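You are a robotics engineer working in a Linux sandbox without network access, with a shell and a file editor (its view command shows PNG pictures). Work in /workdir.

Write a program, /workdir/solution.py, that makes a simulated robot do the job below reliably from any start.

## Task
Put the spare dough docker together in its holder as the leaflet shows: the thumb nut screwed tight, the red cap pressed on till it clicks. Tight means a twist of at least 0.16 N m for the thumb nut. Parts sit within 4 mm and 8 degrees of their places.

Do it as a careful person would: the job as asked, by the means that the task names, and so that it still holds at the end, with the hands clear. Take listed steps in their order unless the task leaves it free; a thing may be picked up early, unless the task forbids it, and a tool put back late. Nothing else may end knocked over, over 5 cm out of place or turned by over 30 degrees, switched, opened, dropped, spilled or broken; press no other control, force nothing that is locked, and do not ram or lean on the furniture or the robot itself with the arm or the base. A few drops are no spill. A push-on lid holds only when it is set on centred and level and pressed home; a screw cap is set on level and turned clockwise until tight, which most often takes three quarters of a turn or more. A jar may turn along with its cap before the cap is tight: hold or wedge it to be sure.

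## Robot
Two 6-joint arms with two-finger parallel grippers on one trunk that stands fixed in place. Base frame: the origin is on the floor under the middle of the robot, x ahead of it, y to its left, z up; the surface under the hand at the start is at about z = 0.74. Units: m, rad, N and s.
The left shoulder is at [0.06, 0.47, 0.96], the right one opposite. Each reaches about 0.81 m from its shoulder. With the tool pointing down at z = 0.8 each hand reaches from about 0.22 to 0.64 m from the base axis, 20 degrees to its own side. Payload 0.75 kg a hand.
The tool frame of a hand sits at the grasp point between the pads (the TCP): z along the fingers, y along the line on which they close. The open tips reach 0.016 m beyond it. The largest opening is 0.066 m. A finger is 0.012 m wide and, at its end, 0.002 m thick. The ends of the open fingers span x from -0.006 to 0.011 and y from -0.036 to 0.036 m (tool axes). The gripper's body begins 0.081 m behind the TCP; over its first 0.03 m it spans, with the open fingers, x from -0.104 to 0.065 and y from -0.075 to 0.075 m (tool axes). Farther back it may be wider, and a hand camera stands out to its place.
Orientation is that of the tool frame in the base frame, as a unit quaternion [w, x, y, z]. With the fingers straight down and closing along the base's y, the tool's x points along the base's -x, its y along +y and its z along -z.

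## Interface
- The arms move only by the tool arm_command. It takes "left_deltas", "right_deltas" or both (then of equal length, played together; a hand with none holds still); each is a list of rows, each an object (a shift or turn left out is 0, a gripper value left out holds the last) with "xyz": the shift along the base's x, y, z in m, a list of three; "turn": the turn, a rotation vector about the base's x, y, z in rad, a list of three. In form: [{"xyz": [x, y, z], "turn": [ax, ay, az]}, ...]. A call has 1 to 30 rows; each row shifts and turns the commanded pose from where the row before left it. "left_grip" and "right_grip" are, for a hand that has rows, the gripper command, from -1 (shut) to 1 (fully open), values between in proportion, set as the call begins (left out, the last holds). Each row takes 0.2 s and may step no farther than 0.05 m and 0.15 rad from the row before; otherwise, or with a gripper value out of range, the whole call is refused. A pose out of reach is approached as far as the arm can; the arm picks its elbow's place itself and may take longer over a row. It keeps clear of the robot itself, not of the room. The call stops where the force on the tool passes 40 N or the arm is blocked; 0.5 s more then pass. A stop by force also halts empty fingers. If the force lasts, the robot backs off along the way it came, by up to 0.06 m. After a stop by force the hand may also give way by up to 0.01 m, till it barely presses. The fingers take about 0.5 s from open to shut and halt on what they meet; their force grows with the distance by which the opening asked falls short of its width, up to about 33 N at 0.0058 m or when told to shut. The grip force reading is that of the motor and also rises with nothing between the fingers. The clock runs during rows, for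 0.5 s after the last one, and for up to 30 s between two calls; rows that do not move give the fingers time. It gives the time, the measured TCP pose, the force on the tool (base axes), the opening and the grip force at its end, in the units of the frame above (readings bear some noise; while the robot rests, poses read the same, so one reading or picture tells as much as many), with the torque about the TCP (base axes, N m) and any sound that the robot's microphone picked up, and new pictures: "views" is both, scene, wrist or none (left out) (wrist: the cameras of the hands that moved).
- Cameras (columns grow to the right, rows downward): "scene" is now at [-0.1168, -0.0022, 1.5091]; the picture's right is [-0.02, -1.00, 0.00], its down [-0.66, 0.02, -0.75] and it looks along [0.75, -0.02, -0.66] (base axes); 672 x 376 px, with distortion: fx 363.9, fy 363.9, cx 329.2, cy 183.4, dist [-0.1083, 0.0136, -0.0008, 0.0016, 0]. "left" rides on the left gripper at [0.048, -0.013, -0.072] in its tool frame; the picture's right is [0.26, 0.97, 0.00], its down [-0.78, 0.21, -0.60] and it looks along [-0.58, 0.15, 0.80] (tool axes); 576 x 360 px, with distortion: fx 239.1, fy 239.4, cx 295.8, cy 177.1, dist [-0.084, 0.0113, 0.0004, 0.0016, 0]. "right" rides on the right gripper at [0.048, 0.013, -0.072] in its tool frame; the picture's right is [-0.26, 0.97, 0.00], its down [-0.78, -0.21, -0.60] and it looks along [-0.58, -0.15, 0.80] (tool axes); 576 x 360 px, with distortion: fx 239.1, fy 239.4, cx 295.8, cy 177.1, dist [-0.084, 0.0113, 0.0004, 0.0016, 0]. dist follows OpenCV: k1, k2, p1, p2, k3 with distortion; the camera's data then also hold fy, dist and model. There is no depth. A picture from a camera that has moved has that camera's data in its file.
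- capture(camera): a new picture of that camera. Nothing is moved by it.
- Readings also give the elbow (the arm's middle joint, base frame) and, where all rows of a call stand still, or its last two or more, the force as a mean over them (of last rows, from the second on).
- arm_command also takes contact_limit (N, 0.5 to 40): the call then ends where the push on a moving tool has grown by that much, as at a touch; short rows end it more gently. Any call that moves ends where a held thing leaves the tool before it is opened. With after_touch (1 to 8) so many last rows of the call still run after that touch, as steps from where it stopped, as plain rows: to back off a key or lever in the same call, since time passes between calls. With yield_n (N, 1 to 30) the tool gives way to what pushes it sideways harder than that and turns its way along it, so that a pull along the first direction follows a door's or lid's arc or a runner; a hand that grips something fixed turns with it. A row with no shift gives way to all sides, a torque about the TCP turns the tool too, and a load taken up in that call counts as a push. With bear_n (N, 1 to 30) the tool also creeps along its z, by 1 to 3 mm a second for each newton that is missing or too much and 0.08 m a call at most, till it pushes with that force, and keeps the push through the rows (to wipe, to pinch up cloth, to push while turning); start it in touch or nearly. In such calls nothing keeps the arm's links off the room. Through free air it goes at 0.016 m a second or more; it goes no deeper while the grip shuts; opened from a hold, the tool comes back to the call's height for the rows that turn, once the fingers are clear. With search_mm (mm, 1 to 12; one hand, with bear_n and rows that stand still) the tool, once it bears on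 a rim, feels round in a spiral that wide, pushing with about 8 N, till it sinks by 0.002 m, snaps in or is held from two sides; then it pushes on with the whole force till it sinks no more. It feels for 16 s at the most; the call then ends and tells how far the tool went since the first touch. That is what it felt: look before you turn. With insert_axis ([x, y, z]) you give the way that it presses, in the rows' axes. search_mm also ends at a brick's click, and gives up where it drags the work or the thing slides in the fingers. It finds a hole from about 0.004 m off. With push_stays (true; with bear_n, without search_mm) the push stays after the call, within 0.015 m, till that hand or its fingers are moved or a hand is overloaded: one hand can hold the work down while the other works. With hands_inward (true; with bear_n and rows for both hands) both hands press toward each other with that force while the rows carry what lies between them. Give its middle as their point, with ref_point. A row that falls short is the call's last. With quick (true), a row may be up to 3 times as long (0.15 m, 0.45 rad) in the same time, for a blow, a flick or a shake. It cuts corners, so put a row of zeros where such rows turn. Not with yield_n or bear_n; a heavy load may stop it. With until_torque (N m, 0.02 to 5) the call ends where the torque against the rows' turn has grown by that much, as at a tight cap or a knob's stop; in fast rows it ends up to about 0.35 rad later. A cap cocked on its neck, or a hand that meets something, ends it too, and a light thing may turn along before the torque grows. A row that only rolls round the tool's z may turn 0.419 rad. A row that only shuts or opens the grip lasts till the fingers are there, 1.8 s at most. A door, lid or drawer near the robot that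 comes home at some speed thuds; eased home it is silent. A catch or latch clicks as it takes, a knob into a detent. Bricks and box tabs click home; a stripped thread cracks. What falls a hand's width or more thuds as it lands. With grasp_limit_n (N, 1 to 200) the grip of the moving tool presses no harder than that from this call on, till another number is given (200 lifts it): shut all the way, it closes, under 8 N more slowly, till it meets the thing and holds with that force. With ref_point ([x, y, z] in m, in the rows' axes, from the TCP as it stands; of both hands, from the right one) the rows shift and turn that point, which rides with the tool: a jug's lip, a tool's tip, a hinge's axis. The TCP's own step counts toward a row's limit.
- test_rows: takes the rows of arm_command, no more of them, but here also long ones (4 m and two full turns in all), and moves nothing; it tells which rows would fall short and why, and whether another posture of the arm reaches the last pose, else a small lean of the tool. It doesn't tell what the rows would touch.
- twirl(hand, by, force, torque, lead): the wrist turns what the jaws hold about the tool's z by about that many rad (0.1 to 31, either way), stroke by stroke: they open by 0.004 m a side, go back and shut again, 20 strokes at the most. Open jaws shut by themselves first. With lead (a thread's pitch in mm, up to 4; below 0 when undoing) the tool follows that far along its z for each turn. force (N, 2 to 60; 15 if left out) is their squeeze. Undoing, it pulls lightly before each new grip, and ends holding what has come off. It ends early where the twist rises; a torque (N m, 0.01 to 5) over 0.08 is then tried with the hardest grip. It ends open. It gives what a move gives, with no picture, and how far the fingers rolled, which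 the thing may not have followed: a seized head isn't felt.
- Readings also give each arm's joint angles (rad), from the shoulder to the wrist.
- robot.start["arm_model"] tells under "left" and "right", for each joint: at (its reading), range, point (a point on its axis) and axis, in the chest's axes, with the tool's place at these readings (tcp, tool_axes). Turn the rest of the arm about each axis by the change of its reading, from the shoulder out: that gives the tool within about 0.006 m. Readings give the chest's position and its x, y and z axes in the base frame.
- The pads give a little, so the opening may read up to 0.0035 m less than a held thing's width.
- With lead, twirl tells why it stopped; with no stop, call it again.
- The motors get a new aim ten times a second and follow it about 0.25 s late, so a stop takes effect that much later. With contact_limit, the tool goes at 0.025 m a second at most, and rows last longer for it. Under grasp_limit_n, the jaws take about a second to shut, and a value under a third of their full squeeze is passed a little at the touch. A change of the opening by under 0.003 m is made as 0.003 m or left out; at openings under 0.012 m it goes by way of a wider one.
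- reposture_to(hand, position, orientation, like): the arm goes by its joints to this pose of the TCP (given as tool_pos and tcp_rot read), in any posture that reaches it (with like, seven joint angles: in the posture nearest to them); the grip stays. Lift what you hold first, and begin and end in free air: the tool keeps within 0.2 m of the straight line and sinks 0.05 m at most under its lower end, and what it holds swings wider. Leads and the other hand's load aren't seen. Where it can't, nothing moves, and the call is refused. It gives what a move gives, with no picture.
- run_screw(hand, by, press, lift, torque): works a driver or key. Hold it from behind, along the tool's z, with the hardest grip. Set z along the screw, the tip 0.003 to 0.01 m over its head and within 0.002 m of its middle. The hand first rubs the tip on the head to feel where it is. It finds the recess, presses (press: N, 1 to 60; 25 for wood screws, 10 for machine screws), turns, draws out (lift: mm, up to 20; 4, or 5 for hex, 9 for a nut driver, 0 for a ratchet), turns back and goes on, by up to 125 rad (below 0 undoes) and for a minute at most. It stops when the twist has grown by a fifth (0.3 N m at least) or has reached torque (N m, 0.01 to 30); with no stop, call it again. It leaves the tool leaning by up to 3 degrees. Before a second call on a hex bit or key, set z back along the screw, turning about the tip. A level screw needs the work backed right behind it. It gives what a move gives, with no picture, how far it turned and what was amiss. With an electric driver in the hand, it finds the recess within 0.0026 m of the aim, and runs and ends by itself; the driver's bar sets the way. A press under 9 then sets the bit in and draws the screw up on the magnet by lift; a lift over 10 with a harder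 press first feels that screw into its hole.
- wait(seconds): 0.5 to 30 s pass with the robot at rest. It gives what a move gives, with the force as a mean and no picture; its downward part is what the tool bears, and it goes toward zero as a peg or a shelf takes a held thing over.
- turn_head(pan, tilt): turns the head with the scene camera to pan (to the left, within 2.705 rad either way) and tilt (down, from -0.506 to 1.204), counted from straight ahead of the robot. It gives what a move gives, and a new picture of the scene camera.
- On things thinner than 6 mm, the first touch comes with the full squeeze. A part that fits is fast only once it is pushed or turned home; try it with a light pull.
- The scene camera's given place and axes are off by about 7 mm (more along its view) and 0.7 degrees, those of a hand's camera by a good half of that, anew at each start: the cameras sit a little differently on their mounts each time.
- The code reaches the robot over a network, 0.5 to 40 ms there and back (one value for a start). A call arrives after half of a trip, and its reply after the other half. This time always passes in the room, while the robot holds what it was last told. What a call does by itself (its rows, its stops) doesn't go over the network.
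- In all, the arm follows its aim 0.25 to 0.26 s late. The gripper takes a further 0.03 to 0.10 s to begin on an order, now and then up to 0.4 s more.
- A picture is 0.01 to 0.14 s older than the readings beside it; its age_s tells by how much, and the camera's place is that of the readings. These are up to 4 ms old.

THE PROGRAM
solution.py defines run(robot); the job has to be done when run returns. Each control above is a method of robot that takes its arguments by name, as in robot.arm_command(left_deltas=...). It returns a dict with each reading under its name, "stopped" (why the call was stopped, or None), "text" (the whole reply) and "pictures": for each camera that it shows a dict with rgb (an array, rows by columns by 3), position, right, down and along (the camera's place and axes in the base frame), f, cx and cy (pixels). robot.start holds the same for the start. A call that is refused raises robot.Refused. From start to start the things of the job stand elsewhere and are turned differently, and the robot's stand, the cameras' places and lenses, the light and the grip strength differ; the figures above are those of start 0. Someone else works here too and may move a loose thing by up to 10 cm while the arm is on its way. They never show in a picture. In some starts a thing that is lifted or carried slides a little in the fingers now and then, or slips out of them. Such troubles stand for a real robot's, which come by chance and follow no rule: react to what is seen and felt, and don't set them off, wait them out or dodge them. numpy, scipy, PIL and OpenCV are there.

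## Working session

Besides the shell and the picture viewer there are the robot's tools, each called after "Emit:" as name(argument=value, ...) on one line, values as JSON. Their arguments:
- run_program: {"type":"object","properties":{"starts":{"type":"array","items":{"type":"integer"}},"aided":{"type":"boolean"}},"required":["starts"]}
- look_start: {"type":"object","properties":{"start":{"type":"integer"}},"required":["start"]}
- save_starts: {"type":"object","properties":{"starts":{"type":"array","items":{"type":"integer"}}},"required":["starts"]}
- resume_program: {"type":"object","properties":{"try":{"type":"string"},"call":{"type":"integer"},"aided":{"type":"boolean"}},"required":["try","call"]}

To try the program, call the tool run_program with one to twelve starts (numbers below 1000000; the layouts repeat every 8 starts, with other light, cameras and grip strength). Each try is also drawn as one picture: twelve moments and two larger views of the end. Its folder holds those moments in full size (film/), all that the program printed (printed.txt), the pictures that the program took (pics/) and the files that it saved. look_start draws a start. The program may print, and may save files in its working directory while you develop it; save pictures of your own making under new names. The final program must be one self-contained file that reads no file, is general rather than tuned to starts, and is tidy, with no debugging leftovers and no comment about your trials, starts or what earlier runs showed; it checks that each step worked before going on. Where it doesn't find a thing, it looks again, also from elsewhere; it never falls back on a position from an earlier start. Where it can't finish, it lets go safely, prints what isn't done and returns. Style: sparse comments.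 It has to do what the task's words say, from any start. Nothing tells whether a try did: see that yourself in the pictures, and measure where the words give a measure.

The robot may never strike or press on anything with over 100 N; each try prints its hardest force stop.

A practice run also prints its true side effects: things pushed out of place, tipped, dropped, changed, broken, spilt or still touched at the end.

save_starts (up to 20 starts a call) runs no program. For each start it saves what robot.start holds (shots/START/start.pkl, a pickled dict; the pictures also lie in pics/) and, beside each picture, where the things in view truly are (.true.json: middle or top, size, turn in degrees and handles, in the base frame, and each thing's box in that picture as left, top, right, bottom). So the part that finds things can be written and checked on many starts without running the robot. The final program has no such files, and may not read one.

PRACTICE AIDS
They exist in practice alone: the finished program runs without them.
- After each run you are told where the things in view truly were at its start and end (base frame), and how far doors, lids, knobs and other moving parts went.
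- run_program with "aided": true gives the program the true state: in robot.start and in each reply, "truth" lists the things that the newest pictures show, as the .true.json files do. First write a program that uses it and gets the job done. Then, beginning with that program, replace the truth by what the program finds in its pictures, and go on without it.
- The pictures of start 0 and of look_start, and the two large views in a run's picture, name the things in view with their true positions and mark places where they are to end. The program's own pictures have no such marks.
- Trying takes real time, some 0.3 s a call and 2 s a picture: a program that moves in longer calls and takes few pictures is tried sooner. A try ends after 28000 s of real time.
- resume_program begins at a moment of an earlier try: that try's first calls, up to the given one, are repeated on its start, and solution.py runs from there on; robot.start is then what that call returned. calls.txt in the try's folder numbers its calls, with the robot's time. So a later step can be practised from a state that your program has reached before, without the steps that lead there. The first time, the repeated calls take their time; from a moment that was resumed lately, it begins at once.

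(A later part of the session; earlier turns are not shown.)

```bash
cd /workdir && cat src/00_head.py src/10_chain.py src/40_arm.py
```

```text
"""Assembles the dough docker: bush, wheels and spacers, bush, thumb nut, cap."""
from collections import namedtuple
from contextlib import suppress

import cv2
import numpy as np
from scipy.ndimage import map_coordinates
from scipy.optimize import least_squares
from scipy.spatial.transform import Rotation

deg = np.radians
norm = np.linalg.norm
UP = np.array([0., 0., 1.])
TABLE = 0.74
AXLE_RADIUS, AXLE_TOP, THREAD = .004, TABLE + .184, .024
TIGHT = .16
TILT, STEEP, FLAT = deg(49), deg(-15), deg(55)  # of the fingers: usual, to set a part upright, to draw it closer
DRAW = .05
HIGH = AXLE_TOP + .065
PLATE_TOP, COLLAR, HANDLE_LEVEL = TABLE + .01, TABLE + .0355, TABLE + .098
PLATE_HALVES = np.array([.1105, .045])
PITCH, NUT_RESTS, NUT_SEAT, CAP_SEAT = .00125, AXLE_TOP - .0105, AXLE_TOP - .018, AXLE_TOP - .0005
FINE = (2, 1.2, .8, .8)  # how many pixels a close fit looks for edges, round by round
CORNER = np.array([.0086, 0, .016])  # the fingertips' lower corner, in tool axes

Shape = namedtuple('Shape', 'radius height wall bore extent')
SHAPES = {
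    'bush': Shape(.0079, .009, .009, .0048, .008),
    'wheel': Shape(.0176, .010, .010, .0048, .028),
    'spacer': Shape(.0109, .009, .009, .0048, .011),
    'nut': Shape(.015, .012, .012, .0043, .015),
    'cap': Shape(.0076, .016, .013, 0., .008),
}
Blob = namedtuple('Blob', 'kind pixel place')
Part = namedtuple('Part', 'kind place phase axis', defaults=(0, UP))
Hold = namedtuple('Hold', 'kind centre tilt')  # centre in tool axes; the tool's tilt that holds it level
ORDER = ['bush'] + ['wheel', 'spacer'] * 5 + ['wheel', 'bush', 'nut', 'cap']


class Trouble(Exception):
    """The job cannot go on."""


class Setback(Exception):
    """A step failed and may be tried again."""


def unit(v):
    return np.asarray(v, float) / max(norm(v), 1e-12)


def turn(v):
    return cv2.Rodrigues(np.asarray(v, float))[0]


def rotvec(R):
    return Rotation.from_matrix(R).as_rotvec()


def heading(angle):
    return np.array([np.cos(angle), np.sin(angle), 0.])


def bearing(v):
    return np.arctan2(v[1], v[0])


def wrap(angle, period=2 * np.pi):
    return (angle + period / 2) % period - period / 2


def grid(*axes):
    return np.stack(np.meshgrid(*axes, indexing='ij'), -1).reshape(-1, len(axes))


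def ring(angles, axis=UP):
    """Unit vectors at these bearings, leaning with the axis."""
    return np.array([heading(angle) for angle in angles]) @ turn(np.cross(axis, UP))


def rectangle(middle, azimuth, halves):
    """Its corners, counterclockwise."""
    return middle + np.array([[1, 1, 0], [-1, 1, 0], [-1, -1, 0], [1, -1, 0]]) * [*halves, 0] @ turn(-azimuth * UP)


def half_height(kind, axis):
    """How far a part's centre is above its lowest point."""
    return SHAPES[kind].radius * norm(axis[:2]) + SHAPES[kind].height / 2 * abs(axis[2])


def toppled(part):
    return part.axis[2] < .5


def attitude(azimuth, tilt):
    """Tool axes with the fingers leaning by tilt from straight down toward azimuth."""
    return turn(azimuth * UP) @ turn([0, -tilt, 0]) @ np.diag([-1., 1., -1.])


def camera_pose(picture):
    axes = Rotation.from_matrix([picture['right'], picture['down'], picture['along']]).as_matrix().T
    return np.array(picture['position'], float), axes


class Chain:
    """Kinematics of one arm, with the calibration of its joints and its camera."""
    JOINTS = [0, 1, 3, 4, 5, 6]

    def __init__(self, start, side):
        model = {k: np.array(v) for k, v in start['arm_model'][side].items()
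                 if k in ('at', 'range', 'point', 'axis', 'tcp', 'tool_axes')}
        chest = np.array(start['chest position'])
        self.side = side
        self.at, self.limits = model['at'][self.JOINTS], model['range'][self.JOINTS]
        self.points = model['point'][self.JOINTS] + chest
        self.axes = np.array([unit(a) for a in model['axis'][self.JOINTS]])
        self.tcp = model['tcp'] + chest
        self.tool = Rotation.from_matrix(model['tool_axes'].T).as_matrix()
        self.shoulder = np.r_[self.points[0, :2], self.points[1, 2]]
        (p, R), (place, axes) = self.read_pose(start), camera_pose(start['pictures'][side])
        self.mount = R.T @ (place - p), R.T @ axes
        self.errors = np.zeros(14)  # joint zeros, camera turn, camera shift, lean of the arm's foot

    def forward(self, q):
        """Tool place, tool axes and Jacobian."""
        R, t, axes, points = np.eye(3), np.zeros(3), [], []
        for axis, point, angle in zip(self.axes, self.points, q - self.at):
            axes.append(R @ axis)
            points.append(R @ point + t)
            R = R @ turn(axis * angle)
            t = points[-1] - R @ point
        p, axes = R @ self.tcp + t, np.array(axes)
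        return p, R @ self.tool, np.vstack([np.cross(axes, p - np.array(points)).T, axes.T])

    def true(self, q):
        (p, R, J), lean = self.forward(q + self.errors[:6]), turn([*self.errors[12:], 0])
        return self.shoulder + lean @ (p - self.shoulder), lean @ R, np.vstack([lean @ J[:3], lean @ J[3:]])

    def inverse(self, p, R, q):
        """Joint readings that truly put the tool at this pose, or None."""
        scale = np.array([1, 1, 1, .2, .2, .2])
        for _ in range(60):
            place, axes, J = self.true(q)
            miss, J = np.r_[p - place, rotvec(R @ axes.T)] * scale, J * scale[:, None]
            if norm(miss) < 3e-5:
                break
            step = J.T @ np.linalg.solve(J @ J.T + 1e-5 * np.eye(6), miss)
            q = np.clip(q + step / max(1, abs(step).max() / .3), *self.limits.T)
        return q if norm(miss) < 1e-3 else None

    def read_pose(self, reply):
        w, x, y, z = reply[self.side + '_tcp_rot']
        return np.array(reply[self.side + '_tool_pos']), Rotation.from_quat([x, y, z, w]).as_matrix()

    def read_joints(self, reply):
        """The joint readings, refined by the finer pose reading."""
        q = np.array(reply[self.side + '_joint angles'])[self.JOINTS]
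        (p, R), (place, axes, J) = self.read_pose(reply), self.forward(q)
        weight = np.repeat([3, .4], 3)
        miss = np.r_[p - place, rotvec(R @ axes.T)] * weight
        return q + np.linalg.lstsq(np.vstack([J * weight[:, None], np.eye(6)]), np.r_[miss, np.zeros(6)], rcond=None)[0]




class Link:
    """The robot and its newest readings."""

    def __init__(self, robot):
        self.robot, self.reply, self.clicked = robot, robot.start, False

    def call(self, name, **arguments):
        self.reply = getattr(self.robot, name)(**arguments)
        self.clicked |= any(sound in str(self.reply.get('heard')) for sound in ('snap', 'click'))
        return self.reply

    def picture(self, camera):
        return self.robot.capture(camera=camera)['pictures'][camera]


class Arm:
    """Moves one arm in joint space, allowing for the play and sag of its joints."""
    STIFFNESS = np.array([200, 300, 200, 60, 100, 30])

    def __init__(self, link, side):
        self.link, self.side, self.chain = link, side, Chain(link.reply, side)
        self.outward = np.sign(self.chain.shoulder[1])
        self.resync()

    def resync(self):
        """After a stop the robot aims so that the arm stays where it is."""
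        self.command = self.lead(self.q, self.q)
        self.command_pose = self.chain.forward(self.command)[:2]

    def reading(self, name):
        return np.array(self.link.reply[f'{self.side}_{name}'])

    @property
    def q(self):
        return self.chain.read_joints(self.link.reply)

    @property
    def axes(self):
        return self.chain.true(self.q)[1]

    def point(self, at=CORNER, q=None):
        p, R, _ = self.chain.true(self.q if q is None else q)
        return p + R @ at

    def radial(self, place):
        return bearing(place - self.chain.shoulder)

    def reach(self, place):
        return norm((place - self.chain.shoulder)[:2])

    def solve(self, place, R=None, at=CORNER, near=None):
        """Joints that bring the tool's point at to place, with the wrist unflipped or as in near; else None."""
        R = attitude(self.radial(place), TILT) if R is None else R
        waist = self.radial(place) * np.sign(self.chain.axes[0, 2])
        seeds = [near] if near is not None else [np.array([waist, .5, 1.4, 0, pitch, 0]) for pitch in (.6, -.6)]
        found = [self.chain.inverse(place - R @ at, R, seed) for seed in seeds]
        return min((q for q in found if q is not None), key=lambda q: abs(q[3]), default=None)

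    def need(self, *arguments, **options):
        q = self.solve(*arguments, **options)
        if q is None:
            raise Setback(f'the {self.side} arm cannot reach there')
        return q

    def lead(self, goal, q, boost=0):
        """The command that brings the joints from q to goal and leaves the others in the middle of their play."""
        falling = np.array([2.5, 10 + 45 * self.reach(self.point(q=goal)), 14, 3, 7, 3]) / 1e3
        rising = np.array([-2.5, 4, -3, -3, -3, -3]) / 1e3
        moving = goal - np.where(goal > q, rising, falling) + boost * np.sign(goal - q)
        return np.where(abs(goal - q) > 2e-4, moving, q - (falling + rising) / 2)

    def send(self, commands, step=.02, pace=.07, wait=0, opening=None, **options):
        """Plays joint commands as rows; gives why it stopped, or None."""
        rows = [{}] * wait
        for goal in commands:
            p, R, _ = self.chain.forward(goal)
            way, angle = norm(p - self.command_pose[0]), norm(rotvec(R @ self.command_pose[1].T))
            count = int(max(way / step, angle / .14, abs(goal - self.command).max() / pace)) + 1
            for q in np.linspace(self.command, goal, count + 1)[1:]:
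                (p, R, _), (old_p, old_R) = self.chain.forward(q), self.command_pose
                # The robot rounds each row, so round here and carry the remainder.
                shift, twist = (p - old_p).round(4), deg(np.degrees(rotvec(R @ old_R.T)).round(2))
                rows.append({'xyz': shift.tolist(), 'turn': twist.tolist()})
                self.command_pose = old_p + shift, turn(twist) @ old_R
            self.command = goal
        rows.append({})
        if opening is not None:
            options[f'{self.side}_grip'] = float(np.clip(opening / .033 - 1, -1, 1))
        for first in range(0, len(rows), 30):
            reply = self.link.call('arm_command', **{f'{self.side}_deltas': rows[first:first + 30]}, **options)
            if reply['stopped'] or 'now the measured' in reply['text']:
                self.resync()
                return reply['stopped'] or 'fell short'
        return None

    def go(self, *path, **options):
        stop = self.send([self.lead(b, a) for a, b in zip((self.q,) + path, path)], **options)
        if stop and stop != 'fell short':
            raise Setback(f'the {self.side} arm stopped: {stop}')

    def travel(self, goal):
        """A long move through free air."""
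        command = np.clip(self.lead(goal, self.q), *self.chain.limits.T)
        p, R, _ = self.chain.forward(command)
        try:
            reply = self.link.call('reposture_to', hand=self.side, position=p.tolist(),
                                   orientation=np.roll(Rotation.from_matrix(R).as_quat(), 1).tolist(),
                                   like=np.insert(command, 2, 0).tolist())
        except self.link.robot.Refused:
            return self.go(goal)
        self.command, self.command_pose = command, (p, R)
        if reply['stopped']:
            self.resync()
            raise Setback(f"the {self.side} arm stopped: {reply['stopped']}")

    def carry(self, goal):
        """A long move at a gentle pace."""
        self.go(goal)
        if abs(self.q - goal).max() > .3:
            self.travel(goal)

    def grip(self, opening):
        self.send([], wait=2, opening=opening)

    def pinch(self):
        """Meets the part softly before taking the full grip."""
        for limit in (6, 200):
            self.send([], wait=2, opening=0, grasp_limit_n=limit)

    def holds(self, kind):
        return -.005 < self.reading('grip_width') - 2 * SHAPES[kind].radius < .002

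    def look(self):
        self.link.call('wait', seconds=.5)  # the picture lags, so the arm has to be at rest
        return View(self.link.picture(self.side), self.chain, self.link.reply)

    def swung(self, q, shift):
        """The joints q with the hand taken sideways, to the left, by the waist."""
        return q + np.eye(6)[0] * shift / self.reach(self.point(q=q)) * np.sign(self.chain.axes[0, 2])

    def motion(self, at):
        """How the tool's point moves and the tool turns with each joint."""
        _, R, J = self.chain.true(self.q)
        return J[:3] + np.cross(J[3:].T, R @ at).T, J[3:]

    def trim(self, goal, at, tolerance, rounds):
        """Sets the point where sinking by the shoulder will take it to goal."""
        boost, across = np.zeros(6), turn(-self.radial(goal) * UP)[:2]
        for _ in range(rounds):
            q, place, (moves, turns) = self.q, self.point(at), self.motion(at)
            landing = across @ (np.eye(3) - np.outer(moves[:, 1], UP) / moves[2, 1])
            miss = landing @ (goal - place)
            wrong = abs(miss) > tolerance
            if not wrong.any():
                return
            wrist = turns[:, 3:]
            pitch = np.r_[0, 0, 0, wrist.T @ np.linalg.solve(wrist @ wrist.T + 1e-3 * np.eye(3), across[1])]
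            levers = np.array([pitch, np.eye(6)[0]])[wrong].T
            change = levers @ np.linalg.solve((landing @ moves @ levers)[wrong], miss[wrong])
            self.send([self.lead(q + change, q, boost)])
            stuck = (self.q - q) * np.sign(change) < abs(change) / 3
            boost = (boost + [7e-4, 0, 0, 1e-3, 2e-3, 1e-3]) * stuck

    def sink(self, depth, at=CORNER):
        """Lowers the point with the shoulder alone, which keeps its place over the goal."""
        q = self.q
        if self.send([self.lead(q - np.eye(6)[1] * depth / self.motion(at)[0][2, 1], q)], step=.03):
            raise Setback(f'the {self.side} arm stopped on its way down')

    def bear(self, force, at):
        """Changes the command so that the point presses straight down with this force."""
        lacking = self.reading('contact_force') - force * UP
        return self.send([self.command + lacking @ self.motion(at)[0] / self.STIFFNESS], step=.006)

    def twist(self, at):
        """The torque on the tool about the upright through its point."""
        return (self.reading('ft_torque') - np.cross(self.axes @ at, self.reading('contact_force')))[2]

    def relax(self):
        self.send([self.lead(self.q, self.q)])
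```

```bash
cd /workdir && cat src/60_job.py
```

```text
class Job:
    # Where the left hand looks at the table from (x, y, z, azimuth, tilt); the right hand mirrors it.
    TOUR = [(.30, .30, .99, 0, 15), (.30, .08, .99, 0, 15), (.45, .14, .99, 0, 20), (.50, .40, .99, -80, 20),
            (.46, .16, 1., -60, 25), (.38, .02, 1., -50, 30), (.36, .22, 1.08, -30, 5)]

    def __init__(self, robot):
        self.link = Link(robot)
        self.arms = [Arm(self.link, side) for side in ('left', 'right')]
        self.done = self.tours = 0
        self.room = self.tip = self.scene = self.hold = self.pick = None
        self.tried, self.doubted = [], []
        self.offered = False  # whether the next part has been over the axle and so may be on it

    def park(self, arm):
        arm.travel(arm.need(np.array([.42, .4 * arm.outward, HIGH])))

    def tour(self):
        """Pictures of the table from both hands, from slightly other places each time."""
        views, shift = [], .03 * heading(2.4 * self.tours) * (self.tours > 0)
        self.tours += 1
        for arm in self.arms:
            self.arm = arm
            arm.grip(.066)
            for x, y, z, azimuth, tilt in self.TOUR:
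                R = attitude(deg(azimuth) * arm.outward, deg(tilt))
                q = arm.solve((shift + [x, y, z]) * [1, arm.outward, 1], R, np.zeros(3))
                if q is not None:
                    arm.travel(q)
                    views.append(arm.look())
            self.park(arm)
        return views

    def overview(self):
        self.scene.rgb = self.link.picture('scene')['rgb']
        return [self.scene]

    def survey(self):
        for arm in self.arms:
            arm.chain.errors[:] = 0
            self.park(arm)
        self.scene = View(self.link.call('turn_head', pan=0, tilt=.85 + .04 * self.tours)['pictures']['scene'])
        views, rough = self.tour(), take_stock([self.scene])
        if len(rough) < 6 or not calibrate([arm.chain for arm in self.arms], views, rough):
            raise Setback('the hand cameras could not be matched to the table')
        holder = find_holder(views)
        if holder is None:
            raise Setback('the holder was not found')
        self.room = Room(*holder, find_patches(views, 'wheel', TABLE + .005, .07), take_stock(views))
        self.tip = self.room.tip
        register(self.scene, self.room.parts)
        dev.survey(self, views)  #DEV

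    def lying(self, kind):
        return [part for part in self.room.parts if part.kind == kind]

    def lacks(self, kind):
        return len(self.lying(kind)) < ORDER[self.done:].count(kind)

    def refresh(self, views, ignored=()):
        """Forgets the parts that have gone from their places and adds those that are missing."""
        self.room.parts = [part for part in self.room.parts if coloured(views, 'table', part) < .7]
        known = [*self.room.parts, *ignored]
        self.room.parts += [new for new in take_stock(views)
                            if self.lacks(new.kind) and all(norm(new.place - part.place) > .012 for part in known)]

    def examine(self, pick):
        """Takes the hand down to a part for a close look; gives the part as it lies, or None."""
        self.arm = arm = pick.arm
        self.tried.append(pick)
        self.doubted.append(pick.part)
        arm.grip(opening_for(pick.part.kind))
        arm.travel(pick.high)
        arm.travel(pick.looks[0])
        views = [arm.look()]
        arm.go(pick.looks[1])
        views.append(arm.look())
        part = fit_part(views, pick.part.kind, pick.part.place)
        self.room.parts = [other for other in self.room.parts
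                           if other is not pick.part and not (part and norm(other.place - part.place) < .008)]
        return part

    def search(self, kind):
        """Looks over the table with the hands, and closely at whatever may be a fallen part."""
        views = self.tour()
        self.refresh(views)
        for stray in find_strays(views, kind, self.room):
            if self.lacks(kind) and (pick := best_pick(self.room, self.arms, [stray], self.tried)):
                if part := self.examine(pick):
                    self.room.parts.append(part)
                self.recover()

    def choose(self, kind):
        """Plans to take a part of this kind. A doubted place is not taken on the head's word alone."""
        self.refresh(self.overview(), self.doubted)
        if self.lacks(kind):
            self.search(kind)
        # No other part may follow one that was lost over the axle till that one has been found.
        if self.offered and self.lacks(kind):
            raise Setback(f'the {kind} is lost')
        self.offered = False
        pick = best_pick(self.room, self.arms, self.lying(kind), self.tried)
        dev.chosen(self, pick)  #DEV
        if pick is None:
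            self.doubted += self.lying(kind)
            self.room.parts = [part for part in self.room.parts if part.kind != kind]
            raise Setback(f'the {kind} was not found within reach')
        return pick

    def fetch(self, kind):
        self.pick = pick = self.choose(kind)
        arm, part = pick.arm, self.examine(pick)
        if part is None:
            raise Setback(f'the {kind} is not where it was')
        if pick.tilt == FLAT:
            self.draw(part, pick.azimuth)
            raise Setback(f'the {kind} had to be drawn closer')
        azimuth = grip_azimuth(part, pick.azimuth)
        if abs(part.axis @ pick.part.axis) < np.cos(deg(15)) or arm.solve(*grip_pose(part, azimuth, pick.tilt)) is None:
            self.room.parts.append(part)
            raise Setback(f'the {kind} has to be taken another way')
        self.grasp(part, azimuth, pick.tilt)
        arm.go(pick.looks[1])
        if abs(self.hold.tilt - TILT) > deg(15):
            raise Setback(f'the {kind} has to be laid flat')
        gate = plan_carry(self.room, arm, self.hold, self.tip + .035 * UP)
        arm.carry(pick.high if gate is None else gate)
        arm.carry(self.on_axle(self.tip[2] + .035))
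        dev.show(arm, f'carried {gate is not None}', self.tip, self.hold.centre)  #DEV

    def close_on(self, part, azimuth, tilt):
        arm, (goal, R) = self.arm, grip_pose(part, azimuth, tilt)
        arm.go(arm.need(over(arm, goal, .013), R, near=arm.q))
        arm.trim(goal, CORNER, .001, 6)
        dev.show(arm, 'trimmed', goal)  #DEV
        # Mostly the table stops the fingers; too deep on a wheel's hub, they would wedge between its spikes.
        lowest, extras = (-.0012, [0] * 8) if (part.kind, tilt) == ('wheel', TILT) else (-np.inf, (0, .001))
        for extra in extras:
            if not lowest < (gap := arm.point()[2] - goal[2]) < .0008:
                arm.sink(gap + extra)
                dev.show(arm, 'sink', goal)  #DEV
        arm.relax()
        arm.pinch()
        dev.show(arm, 'shut', goal)  #DEV

    def draw(self, part, azimuth):
        """Takes a part that is hard to reach by its near edge and draws it over the table."""
        arm = self.arm
        self.close_on(part, azimuth, FLAT)
        try:
            arm.go(arm.need(arm.point() - DRAW * heading(azimuth) + .001 * UP, arm.axes, near=arm.q), step=.008)
            dev.show(arm, 'drawn', part.place)  #DEV
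        finally:
            arm.grip(opening_for(part.kind))

    def grasp(self, part, azimuth, tilt):
        arm = self.arm
        self.close_on(part, azimuth, tilt)
        if not arm.holds(part.kind):
            arm.grip(opening_for(part.kind))
            raise Setback(f'the {part.kind} could not be gripped')
        up = (-np.sign(tilt) * heading(azimuth) if toppled(part) else part.axis) @ arm.axes
        centre = (part.place - arm.point(np.zeros(3))) @ arm.axes * [1, 0, 1]
        self.hold = Hold(part.kind, centre, np.arctan2(-up[0], -up[2]))

    def check_grip(self):
        if not self.arm.holds(self.hold.kind):
            raise Setback(f'the {self.hold.kind} is not in the fingers')

    def on_axle(self, level, yaw=0, near=None, place=None):
        """Joints that hold the part level and in line with the axle, its centre at this height."""
        place = np.r_[(self.tip if place is None else place)[:2], level]
        return self.arm.need(place, attitude(self.arm.radial(place) + yaw, self.hold.tilt), self.hold.centre, near)

    def two_views(self, q):
        views = []
        for shift in (.025, -.025):
            self.arm.go(self.arm.swung(q, shift * self.arm.outward))
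            views.append(self.arm.look())
        return views

    def sight(self):
        """Measures the axle's top and the held part."""
        kind = self.hold.kind
        views = self.two_views(self.on_axle(self.tip[2] + SHAPES[kind].height / 2 + .018))
        self.check_grip()
        bare = AXLE_TOP - NUT_SEAT - SHAPES['nut'].height / 2 if kind == 'cap' else THREAD
        tip, quality = fit_axle(views, self.tip, bare)
        hold, fit = fit_held(views, self.hold)
        dev.sighted(self, views, tip, quality, hold, fit)  #DEV
        if quality < .4:
            raise Setback('the axle was not seen')
        self.tip = tip
        if fit < .3 or abs(hold.tilt - TILT) > deg(25):
            raise Setback(f'the {kind} has slid in the fingers')
        self.hold = hold

    def beside_tip(self, outward, left):
        """An aim near the axle's top; a little short of it, as a push drives the soft arm outward."""
        return self.tip + turn(self.arm.radial(self.tip) * UP) @ [outward - .0005, left, 0]

    def enter(self, offset):
        """Lowers the part over the axle's top; tells whether it went on."""
        arm, at = self.arm, self.hold.centre
        touch = self.beside_tip(*offset) + UP * SHAPES[self.hold.kind].height / 2
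        arm.go(self.on_axle(touch[2] + .009, place=touch))
        arm.trim(touch, at, .0005, 8)
        dev.show(arm, 'above', touch, at)  #DEV
        for push in (.005, .007):
            arm.sink(arm.point(at)[2] - touch[2] + push, at)
            dev.show(arm, 'enter', touch, at)  #DEV
            if arm.point(at)[2] < touch[2] - .004:
                return True
        arm.sink(-.012, at)
        return False

    def thread(self):
        self.offered = True
        for offsets in ([(0, 0)] * 2, [(0, 0), (-.0012, 0), (.0012, 0)], [(0, .0012), (0, -.0012), (-.0025, 0)]):
            self.sight()
            if any(self.enter(offset) for offset in offsets):
                return
        raise Setback(f'the {self.hold.kind} does not go on the axle')

    def lower(self, level):
        """Takes the part down the axle; where it catches on the thread's end, tries again a little aside."""
        arm, at = self.arm, self.hold.centre
        level = max(level, AXLE_TOP - .1 / np.cos(self.hold.tilt))  # keeps the gripper's body off the axle
        past = AXLE_TOP - THREAD + SHAPES[self.hold.kind].height / 2 - .009
        offsets = [(0, 0), (-.001, 0), (.0015, 0), (0, .0012), (0, -.0012)]
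        while offsets and arm.holds(self.hold.kind) and (now := arm.point(at)[2]) > level + .003:
            goal, place = max(level, past if now > past + .005 else now - .03), self.beside_tip(*offsets[0])
            arm.go(*[self.on_axle(z, place=place) for z in np.linspace(now, goal, 4)[1:]], step=.008)
            dev.show(arm, 'lower', np.r_[self.tip[:2], level], at)  #DEV
            if arm.point(at)[2] > goal + .005:
                arm.sink(-.003, at)
                dev.show(arm, 'CAUGHT', np.r_[self.tip[:2], level], at)  #DEV
                offsets.pop(0)
            elif goal == level:
                return

    def withdraw(self):
        """Opens the fingers and takes them back from the axle; gives a view of it from there."""
        arm, back = self.arm, -heading(self.arm.radial(self.tip))
        arm.grip(.066 if self.hold.kind == 'wheel' else opening_for(self.hold.kind))
        if abs(self.yaw()) > .15:
            self.swing(arm.point(self.hold.centre)[2], 0)
        start, self.hold = arm.point(), None
        arm.go(arm.need(start + .008 * back + .008 * UP), arm.need(start + .05 * back + .03 * UP))
        view = arm.look()
        arm.go(arm.need(start + .07 * back + .06 * UP))
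        arm.travel(arm.need(np.r_[(start + .07 * back)[:2], HIGH]))
        return view

    def seat(self, kind):
        """Where the next part comes to rest on the axle."""
        stacked = COLLAR + .99 * sum(SHAPES[k].height for k in ORDER[:self.done]) + SHAPES[kind].height / 2
        return np.r_[self.tip[:2], {'nut': NUT_RESTS, 'cap': CAP_SEAT}.get(kind, stacked)]

    def locate(self, views, kind, guess, rise=.0012):
        """The centre of a part on the axle near guess, or None."""
        place, quality = fit_near(views, kind, guess, .004, rise)
        quality = (quality + coloured_foot(views, kind, place)) / 2
        dev.seated(self, views, kind, place, quality, guess)  #DEV
        return place if quality > .55 and abs(place[2] - guess[2]) < rise + .0025 else None

    def inspect(self, kind, guess, rise=.0012):
        """Looks with the nearer hand for a part on the axle."""
        self.arm = arm = min(self.arms, key=lambda arm: arm.reach(self.tip))
        eye = guess + .03 * UP - .045 * heading(arm.radial(self.tip))
        arm.grip(.066)
        above = arm.need(np.r_[eye[:2], HIGH])
        arm.travel(above)
        arm.travel(arm.need(eye))
        views = self.two_views(arm.need(eye))
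        arm.travel(above)
        return self.locate(views, kind, guess, rise)

    def mount(self, kind):
        if self.offered:
            place = self.inspect(kind, self.seat(kind))
            self.park(self.arm)
            if place is not None:
                return
        self.fetch(kind)
        self.thread()
        self.lower(self.seat(kind)[2] + .002)
        if self.locate([self.withdraw()], kind, self.seat(kind)) is None:
            raise Setback(f'the {kind} is not on its seat')
        self.park(self.arm)

    def yaw(self):
        return wrap(bearing(self.arm.axes[:, 2]) - self.arm.radial(self.tip))

    def swing(self, level, yaw, **options):
        """Takes the hand round the axle to this yaw; gives the twist that it then feels."""
        arm, path = self.arm, [self.arm.q]
        for angle in np.linspace(self.yaw(), yaw, int(abs(yaw - self.yaw()) / .13) + 2)[1:]:
            path.append(self.on_axle(level, angle, path[-1]))
        arm.go(*path[1:], pace=.4, **options)
        dev.show(arm, f'swing {np.degrees(yaw):.0f} twist {arm.twist(self.hold.centre):.2f}', np.r_[self.tip[:2], level], self.hold.centre)  #DEV
        return arm.twist(self.hold.centre)

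    def regrip(self, level, yaw):
        """Takes the open hand to this yaw; gives a height to aim at that keeps the frame down in its holder."""
        self.swing(level + .001, yaw, opening=opening_for('nut'), wait=1)
        return self.arm.point(self.hold.centre)[2] - .007

    def wrench(self, level, start):
        """Twists the nut with the full grip over a short arc; gives the twists that it bore on the way."""
        yaws = start - deg([7, 13, 19, 25])
        self.regrip(level, start)
        idle = [self.swing(level + .001, yaw) for yaw in yaws]
        low = self.regrip(level, start)
        self.arm.grip(0)
        twists = np.array([self.swing(low, yaw) for yaw in yaws]) - idle
        self.check_grip()
        self.arm.grip(opening_for('nut'))
        print('    WRENCH', (twists * 100).round())  #DEV
        return twists

    def screw(self, level):
        """Turns the nut clockwise, stroke by stroke; tells whether it has borne the tightening twist in two grips."""
        stroke, borne, hard = deg(55), 0, False
        self.regrip(level, stroke)
        idle = self.swing(level, 0)
        for count in range(40):
            if hard:
                twist = self.wrench(level, deg(16 + 5 * (count % 3 - 1))).max()
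                borne += twist > 1.5 * TIGHT
                hard = twist > .75 * TIGHT
                if borne >= 2 and twist > 1.5 * TIGHT:
                    return True
                continue
            low = self.regrip(level, stroke)
            hard = self.swing(low, 0, opening=2 * SHAPES['nut'].radius - .0048, wait=2) - idle > .6 * TIGHT
            self.check_grip()
            if not hard:
                self.swing(low, -stroke)
                level = max(NUT_SEAT, level - PITCH * stroke / np.pi)
                hard = level == NUT_SEAT
        return False

    def tighten(self):
        place = self.inspect('nut', np.r_[self.tip[:2], (NUT_RESTS + NUT_SEAT) / 2], .006)
        if place is None:
            raise Setback('the nut was not seen on the axle')
        self.tip = np.r_[place[:2], self.tip[2]]
        self.hold = Hold('nut', CORNER + [-.001, 0, .006] @ attitude(0, TILT), TILT)
        self.arm.go(self.on_axle(place[2] + .03), self.on_axle(place[2]))
        tight = self.screw(place[2])
        if self.locate([self.withdraw()], 'nut', np.r_[self.tip[:2], NUT_SEAT]) is None or not tight:
            raise Setback('the nut is not tight')
        self.park(self.arm)

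    def press(self):
        """Presses the cap home with the flat underside of the shut fingers."""
        place = self.inspect('cap', self.seat('cap'), .0024)
        if place is None:
            raise Setback('the cap was not seen on the axle')
        arm, top, tilt = self.arm, place + UP * SHAPES['cap'].height / 2, deg(78.7)
        R, at = attitude(arm.radial(top), tilt), CORNER + [-.014, 0, 0] @ attitude(0, tilt)
        arm.grip(0)
        arm.travel(arm.need(np.r_[top[:2], HIGH], R, at))
        arm.go(arm.need(top + .01 * UP, R, at, arm.q))
        arm.trim(top, at, np.array([.006, .001]), 5)
        dev.show(arm, 'over', top, at)  #DEV
        arm.sink(arm.point(at)[2] - top[2] + .003, at)
        for force in range(8, 42, 4):
            dev.show(arm, f'press {force}', top, at)  #DEV
            if self.link.clicked or norm(arm.point(at) - top) > .01 or arm.bear(force, at):
                break
        dev.show(arm, 'pressed', top, at)  #DEV
        arm.relax()
        arm.go(arm.need(top + .04 * UP, R, at, arm.q))
        if not self.link.clicked:
            raise Setback('the cap did not click')
        self.park(arm)

    def put_back(self):
        arm, hold, rest = self.arm, self.hold, plan_rest(self.room, self.arm, self.hold, self.pick.part.place)
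        if rest is None:
            raise Setback(f'there is no room to lay the {hold.kind} down')
        R = attitude(rest.azimuth, rest.tilt)
        height = max(half_height(hold.kind, R @ attitude(0, hold.tilt)[2]), (R @ (hold.centre - CORNER))[2])
        arm.carry(rest.high)
        arm.carry(rest.looks[1])
        arm.go(arm.need(np.r_[rest.part.place[:2], TABLE + height + .002], R, hold.centre, arm.q), step=.008)
        dev.show(arm, 'laid', rest.part.place, hold.centre)  #DEV
        arm.grip(opening_for(hold.kind))
        self.hold = None
        arm.go(rest.looks[1])
        arm.travel(rest.high)

    def recover(self):
        """Takes the hand up and away, and lays down what it still holds."""
        arm = self.arm
        if self.hold:
            offset = arm.point(self.hold.centre) - self.tip
            if norm(offset[:2]) < .012 and offset[2] < SHAPES[self.hold.kind].height / 2 - .003:
                self.withdraw()
        start = arm.point()
        for q in (arm.solve(start + .025 * UP, arm.axes, near=arm.q), arm.solve(np.r_[start[:2], HIGH])):
            if q is not None and arm.point()[2] < HIGH - .02:
                (arm.carry if self.hold else arm.travel)(q)
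        if self.hold and arm.reading('grip_width') > .004:
            self.put_back()
        self.hold = None
        self.park(arm)

    def persist(self, step, *arguments):
        """Does the step, starting it anew from a safe pose after each setback."""
        reason, failures = None, (Setback, self.link.robot.Refused)
        for attempt in range(8):
            try:
                if attempt:
                    self.recover()
                dev.checkpoint(self)  #DEV
                return step(*arguments)
            except failures as setback:
                print('SETBACK', setback)  #DEV
                reason = setback
        for _ in range(3):
            with suppress(*failures):
                self.recover()
                break
        raise Trouble(reason)

    def work(self):
        self.persist(self.survey)
        for kind in ORDER[self.done:]:
            self.link.clicked = self.offered = False
            self.persist(self.mount, kind)
            if kind in ('nut', 'cap'):
                self.persist(self.tighten if kind == 'nut' else self.press)
            self.done += 1


def run(robot):
    job = Job(robot)
    try:
        job.work()
    except Trouble as trouble:
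        print(f"Stopped: {trouble}. Not done: {', '.join(ORDER[job.done:])}.")
    else:
        print('The docker is together: the nut is tight and the cap has clicked.')
```

```bash
cd /workdir && cat src/50_plan.py; cat dev/x8.py; cat /tmp/t6.py; cat /tmp/t7.py; cat build.py
```

```text
def hand_points(opening):
    """Points over the gripper, in tool axes, and the room that each should keep."""
    fingers = [[x, side * (opening / 2 + y), CORNER[2] - back]
               for back in (0, .005, .012, .022, .035, .06, .085) for side in (-1, 1)
               for x in np.linspace(CORNER[0] + .2 * back, CORNER[0] - .01 - .35 * min(back, .06), 3)
               for y in (0, min(.0015 + .445 * back, .028))]
    rail = grid([-.035, 0, .035], np.linspace(-.075, .075, 7), [-.081, -.11])
    mount = grid([-.104, -.07], [-.028, 0, .028], [-.081, -.12])
    camera = grid([.062], [-.022, .022], [-.075, -.095])
    wrist = grid([-.035, .035], [-.035, .035], [-.14, -.17, -.2, -.23])
    points = np.vstack([fingers, rail, mount, camera, wrist])
    return points, np.minimum(.002 + .12 * (CORNER[2] - points[:, 2]), .012)


class Room:
    """What stands on the table."""
    # Middle along the handle, half length, half width and top of the plate, the block, the cheeks with the handle.
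    HOLDER = [(.0755, *PLATE_HALVES, PLATE_TOP), (.029, .043, .017, TABLE + .026), (.1185, .0765, .017, TABLE + .112)]

    def __init__(self, tip, azimuth, leaflets, parts):
        self.tip, self.parts = tip, parts
        self.blocks = [(corners, TABLE + .27) for corners in leaflets]
        self.blocks += [(rectangle(tip + middle * heading(azimuth), azimuth, halves)[:, :2], top)
                        for middle, *halves, top in self.HOLDER]

    def distances(self, points, parts):
        """How far each point is from the nearest fixture or one of the parts; negative inside."""
        flat, z, gaps = points[:, :2], points[:, 2], []
        for corners, top in self.blocks:
            normals = np.array([unit([y, -x]) for x, y in corners - np.roll(corners, 1, 0)])
            gaps.append([(flat @ normals.T - (corners * normals).sum(1)).max(1), z - top])
        gaps.append([norm(flat - self.tip[:2], axis=1) - SHAPES['wheel'].extent, z - AXLE_TOP])
        for kind, place, _, axis in parts:
            gaps.append([norm(flat - place[:2], axis=1) - SHAPES[kind].extent, z - place[2] - half_height(kind, axis)])
        return (norm(np.maximum(gaps, 0), axis=1) + np.minimum(np.max(gaps, 1), 0)).min(0)

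    def clearance(self, arm, postures, opening, but=None):
        """The least room that the gripper has to spare in these postures."""
        points, margins = hand_points(opening)
        placed = np.vstack([p + points @ R.T for p, R, _ in map(arm.chain.true, postures)])
        others = [part for part in self.parts if part is not but]
        return (self.distances(placed, others) - np.tile(margins, len(postures))).min()


Pick = namedtuple('Pick', 'cost clearance arm part azimuth tilt high looks')


def opening_for(kind):
    return 2 * SHAPES[kind].radius + (.009 if kind == 'wheel' else .013)


def grip_azimuth(part, wish):
    """The nearest direction of the fingers that suits the part: between a wheel's spikes, along a toppled part."""
    if toppled(part):
        return wish + np.clip(wrap(bearing(part.axis) - wish, np.pi), -.1, .1)
    return wish + wrap(part.phase + deg(15) - wish, deg(30)) * (part.kind == 'wheel')


def grips(part, radial, tilt):
    """Azimuths and tilts of the fingers. Changing the tilt for the other one sets a toppled part upright."""
    if tilt == FLAT:
        return [(radial + deg(yaw), FLAT) for yaw in range(-40, 41, 20)]
    if toppled(part):
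        ends = [0] if part.kind == 'cap' else [0, np.pi]
        return [(bearing(part.axis) + end + offset, lean) for end in ends
                for offset, lean in ((0, STEEP), (np.pi, TILT), (np.pi - .3, TILT), (np.pi + .3, TILT))]
    return [(grip_azimuth(part, radial) + deg(yaw), tilt) for yaw in range(-60, 61, 30 if part.kind == 'wheel' else 15)]


def grip_pose(part, azimuth, tilt):
    """Where the fingertips' lower corners go, and the tool's axes, which keep the pads square to the part."""
    shape, ahead, R = SHAPES[part.kind], heading(azimuth), attitude(azimuth, tilt)
    if tilt == FLAT:
        return part.place - (shape.extent - .004) * ahead + (.001 - half_height(part.kind, part.axis)) * UP, R
    if toppled(part):
        return part.place + R @ [.005, 0, shape.radius - .003], R
    offset = .001 * ahead + .0012 * UP if part.kind == 'wheel' else (.001 - shape.height / 2) * UP
    return part.place + offset, turn(ahead * (np.cross(UP, part.axis) @ ahead)) @ R


def over(arm, goal, height):
    """The place at that height from which sinking by the shoulder leads to goal."""
    return goal + height * (UP + heading(arm.radial(goal)) * (arm.chain.shoulder - goal)[2] / arm.reach(goal))


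def plan_pick(room, arm, part, azimuth, tilt):
    """The postures for taking a part with the fingers pointing toward azimuth, or None."""
    goal, R = grip_pose(part, azimuth, tilt)
    yaw, opening = wrap(azimuth - arm.radial(part.place)), opening_for(part.kind)
    down = arm.solve(goal, R)
    if down is None or tilt == TILT and abs(yaw) > deg(80):
        return None
    above = arm.solve(over(arm, goal, .013), R, near=down)
    look = arm.solve(goal + .035 * UP - (.01 + SHAPES[part.kind].extent / 2) * heading(azimuth), R, near=down)
    high = arm.solve(np.r_[(goal - .02 * heading(azimuth))[:2], HIGH])
    drawn = arm.solve(goal - DRAW * heading(azimuth), R, near=down) if tilt == FLAT else down
    if any(q is None for q in (above, look, high, drawn)):
        return None
    options = []
    # Swinging aside should take the hand back rather than on, so that the part stays in the picture.
    for shift in sorted((.04, -.04), key=lambda shift: shift * (yaw - .15 * arm.outward)):
        aside = arm.swung(look, shift)
        path = [*np.linspace(down, drawn, 3), above, look, *np.linspace(aside, high, 5), *np.linspace(look, high, 5)]
        options.append((min(room.clearance(arm, path, opening, part), .004), aside))
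    clearance, aside = max(options, key=lambda option: option[0])
    straight_wrist = max(0, .2 - min(abs(down[4]), abs(look[4]))) + (down[4] * look[4] < 0)
    stretched = max(0, .45 - down[2])
    cramped = (.004 - clearance) * (30 if clearance > 0 else 300)
    cost = yaw ** 2 + 3 * straight_wrist + stretched + cramped + norm((goal - room.tip)[:2]) + 2 * (tilt == FLAT)
    return Pick(cost, clearance, arm, part, azimuth, tilt, high, (aside, look))


def best_pick(room, arms, parts, tried=(), tilts=(TILT, FLAT)):
    """The easiest way to take one of the parts, unlike the ways tried before; or None."""
    def cost(plan):
        before = [old for old in tried if norm(old.part.place - plan.part.place) < .02 and old.tilt == plan.tilt]
        return plan.cost + sum(.3 + (old.arm is plan.arm and abs(wrap(old.azimuth - plan.azimuth)) < .15) for old in before)

    plans = [plan_pick(room, arm, part, *grip) for part in parts for arm in arms if arm.reach(part.place) < .79
             for tilt in tilts for grip in grips(part, arm.radial(part.place), tilt)]
    return min((plan for plan in plans if plan and plan.clearance > -.004), key=cost, default=None)


def plan_rest(room, arm, hold, near):
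    """A way to lay the held part flat on a free spot, or None."""
    shape = SHAPES[hold.kind]
    spots = np.r_[near[:2], TABLE] + grid([-.16, -.08, 0, .08], [-.08, 0, .08], [0])
    free = spots[(room.distances(spots, room.parts) > shape.extent + .025) & (spots[:, 0] > .33)]
    return best_pick(room, [arm], [Part(hold.kind, spot + UP * shape.height / 2) for spot in free],
                     tilts=[min((TILT, STEEP), key=lambda tilt: abs(tilt - hold.tilt))])


def plan_carry(room, arm, hold, goal):
    """The posture at goal's height to which a held part can rise on the most direct line, or None."""
    q, start, extent = arm.q, arm.point(hold.centre), SHAPES[hold.kind].extent
    for share in (.75, .6, .45, .3, .15, 0):
        gate = arm.solve(np.r_[(start + share * (goal - start))[:2], goal[2]], at=hold.centre)
        if gate is not None and all(room.clearance(arm, [q + t * (gate - q)], 2 * extent) > min(.15 * t, .012 + extent)
                                    for t in np.linspace(0, 1, 13)[1:]):
            return gate
    return None
def x_grasp(job):
    job.persist(job.survey)
    def cycle():
        job.pick = pick = job.choose('wheel')
        arm = pick.arm; part = job.examine(pick)
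        for k in range(7):
            if part is None: raise Setback('gone')
            print('== 0 wheel cycle', k)
            job.grasp(part, grip_azimuth(part, pick.azimuth), pick.tilt)
            q0 = arm.q
            arm.go(pick.looks[1])
            V = [arm.look()]
            hold, fit = fit_held(V, job.hold)
            dev.sighted(job, V, job.tip, 0, hold, fit); dev.rec.pop()
            arm.go(arm.need(arm.point(q=q0) + .002 * UP, arm.chain.true(q0)[1], near=q0), step=.008)
            arm.grip(opening_for('wheel')); job.hold = None
            arm.go(pick.looks[0]); V = [arm.look()]; arm.go(pick.looks[1]); V.append(arm.look())
            old = part; part = fit_part(V, 'wheel', part.place); dev.rec.pop()
        job.room.parts.append(part or old); job.recover()
    for n in range(10):
        job.persist(cycle)
EXPERIMENT = x_grasp
LIMIT = 1800
from rec import *
D=load(sys.argv[1]); c=next(iter(D['cps'].values()))
class R: start=D['start']
job=Job(R())
for a,(e,cm,cp) in zip(job.arms,c['arms']): a.chain.errors[:]=e
room=Room(c['room'][0],0,[],[]); room.blocks=c['room'][1]
print(room.tip)
for kind in ('wheel','bush'):
    print(kind)
    for x in np.arange(.76,.27,-.03):
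        s=''
        for y in np.arange(.48,-.49,-.03):
            p=Part(kind,np.array([x,y,TABLE+SHAPES[kind].height/2]),.1)
            if room.distances(p.place[None],[])[0]<SHAPES[kind].extent+.003: s+='#'; continue
            k=best_pick(room,job.arms,[p]); s+='X' if k is None else (k.arm.side[0] if k.clearance>0 else k.arm.side[0].upper())
        print(f'{x:.2f}',s)
from rec import *
for run in ('028_start102','028_start105','028_start100'):
    D=load(run); c=next(iter(D['cps'].values()))
    class R: start=D['start']
    job=Job(R())
    for a,(e,cm,cp) in zip(job.arms,c['arms']): a.chain.errors[:]=e
    room=Room(c['room'][0],0,[],[]); room.blocks=c['room'][1]
    for a in job.arms:
        out=[]
        for t in (49,52,55,58):
            r=next(r for r in np.arange(.77,.6,-.001) if a.solve(np.r_[a.chain.shoulder[:2],TABLE+.001]+r*heading(-.5*a.outward),attitude(-.5*a.outward,deg(t))) is not None)
            out.append(round(r,3))
        print(run,a.side,out)
    t0=time.time(); k=best_pick(room,job.arms,[Part('wheel',np.array([.668,.055,.745]),.1)]); print(k and (k.cost,k.clearance,np.degrees(k.tilt),k.looks[1]),time.time()-t0)
    room.parts=[Part(*p) for p in c['room'][2]]
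    for kind in SHAPES:
        t0=time.time(); L=[p for p in room.parts if p.kind==kind]; k=best_pick(room,job.arms,L); t1=time.time()
        print(kind,round(t1-t0,1),[(round(k.cost,2),round(np.degrees(k.tilt))) for k in [best_pick(room,job.arms,[p]) for p in L] if k])
"""build.py final | dev [RUN CALL] [experiment.py]"""
import glob, sys, re
src = ''.join(open(f).read() for f in sorted(glob.glob('/workdir/src/*.py')))
a = sys.argv[1:]
if a[0] == 'final':
    src = ''.join(l for l in src.splitlines(True) if not l.rstrip().endswith('#DEV'))
else:
    src += open('/workdir/dev/harness.py').read()
    if len(a) > 2: src += f'RESUME = ({a[1]!r}, {int(a[2])})\n'
    if a[-1].endswith('.py'): src += open(a[-1]).read()
compile(src, 'solution.py', 'exec')
open('/workdir/solution.py', 'w').write(src)
```

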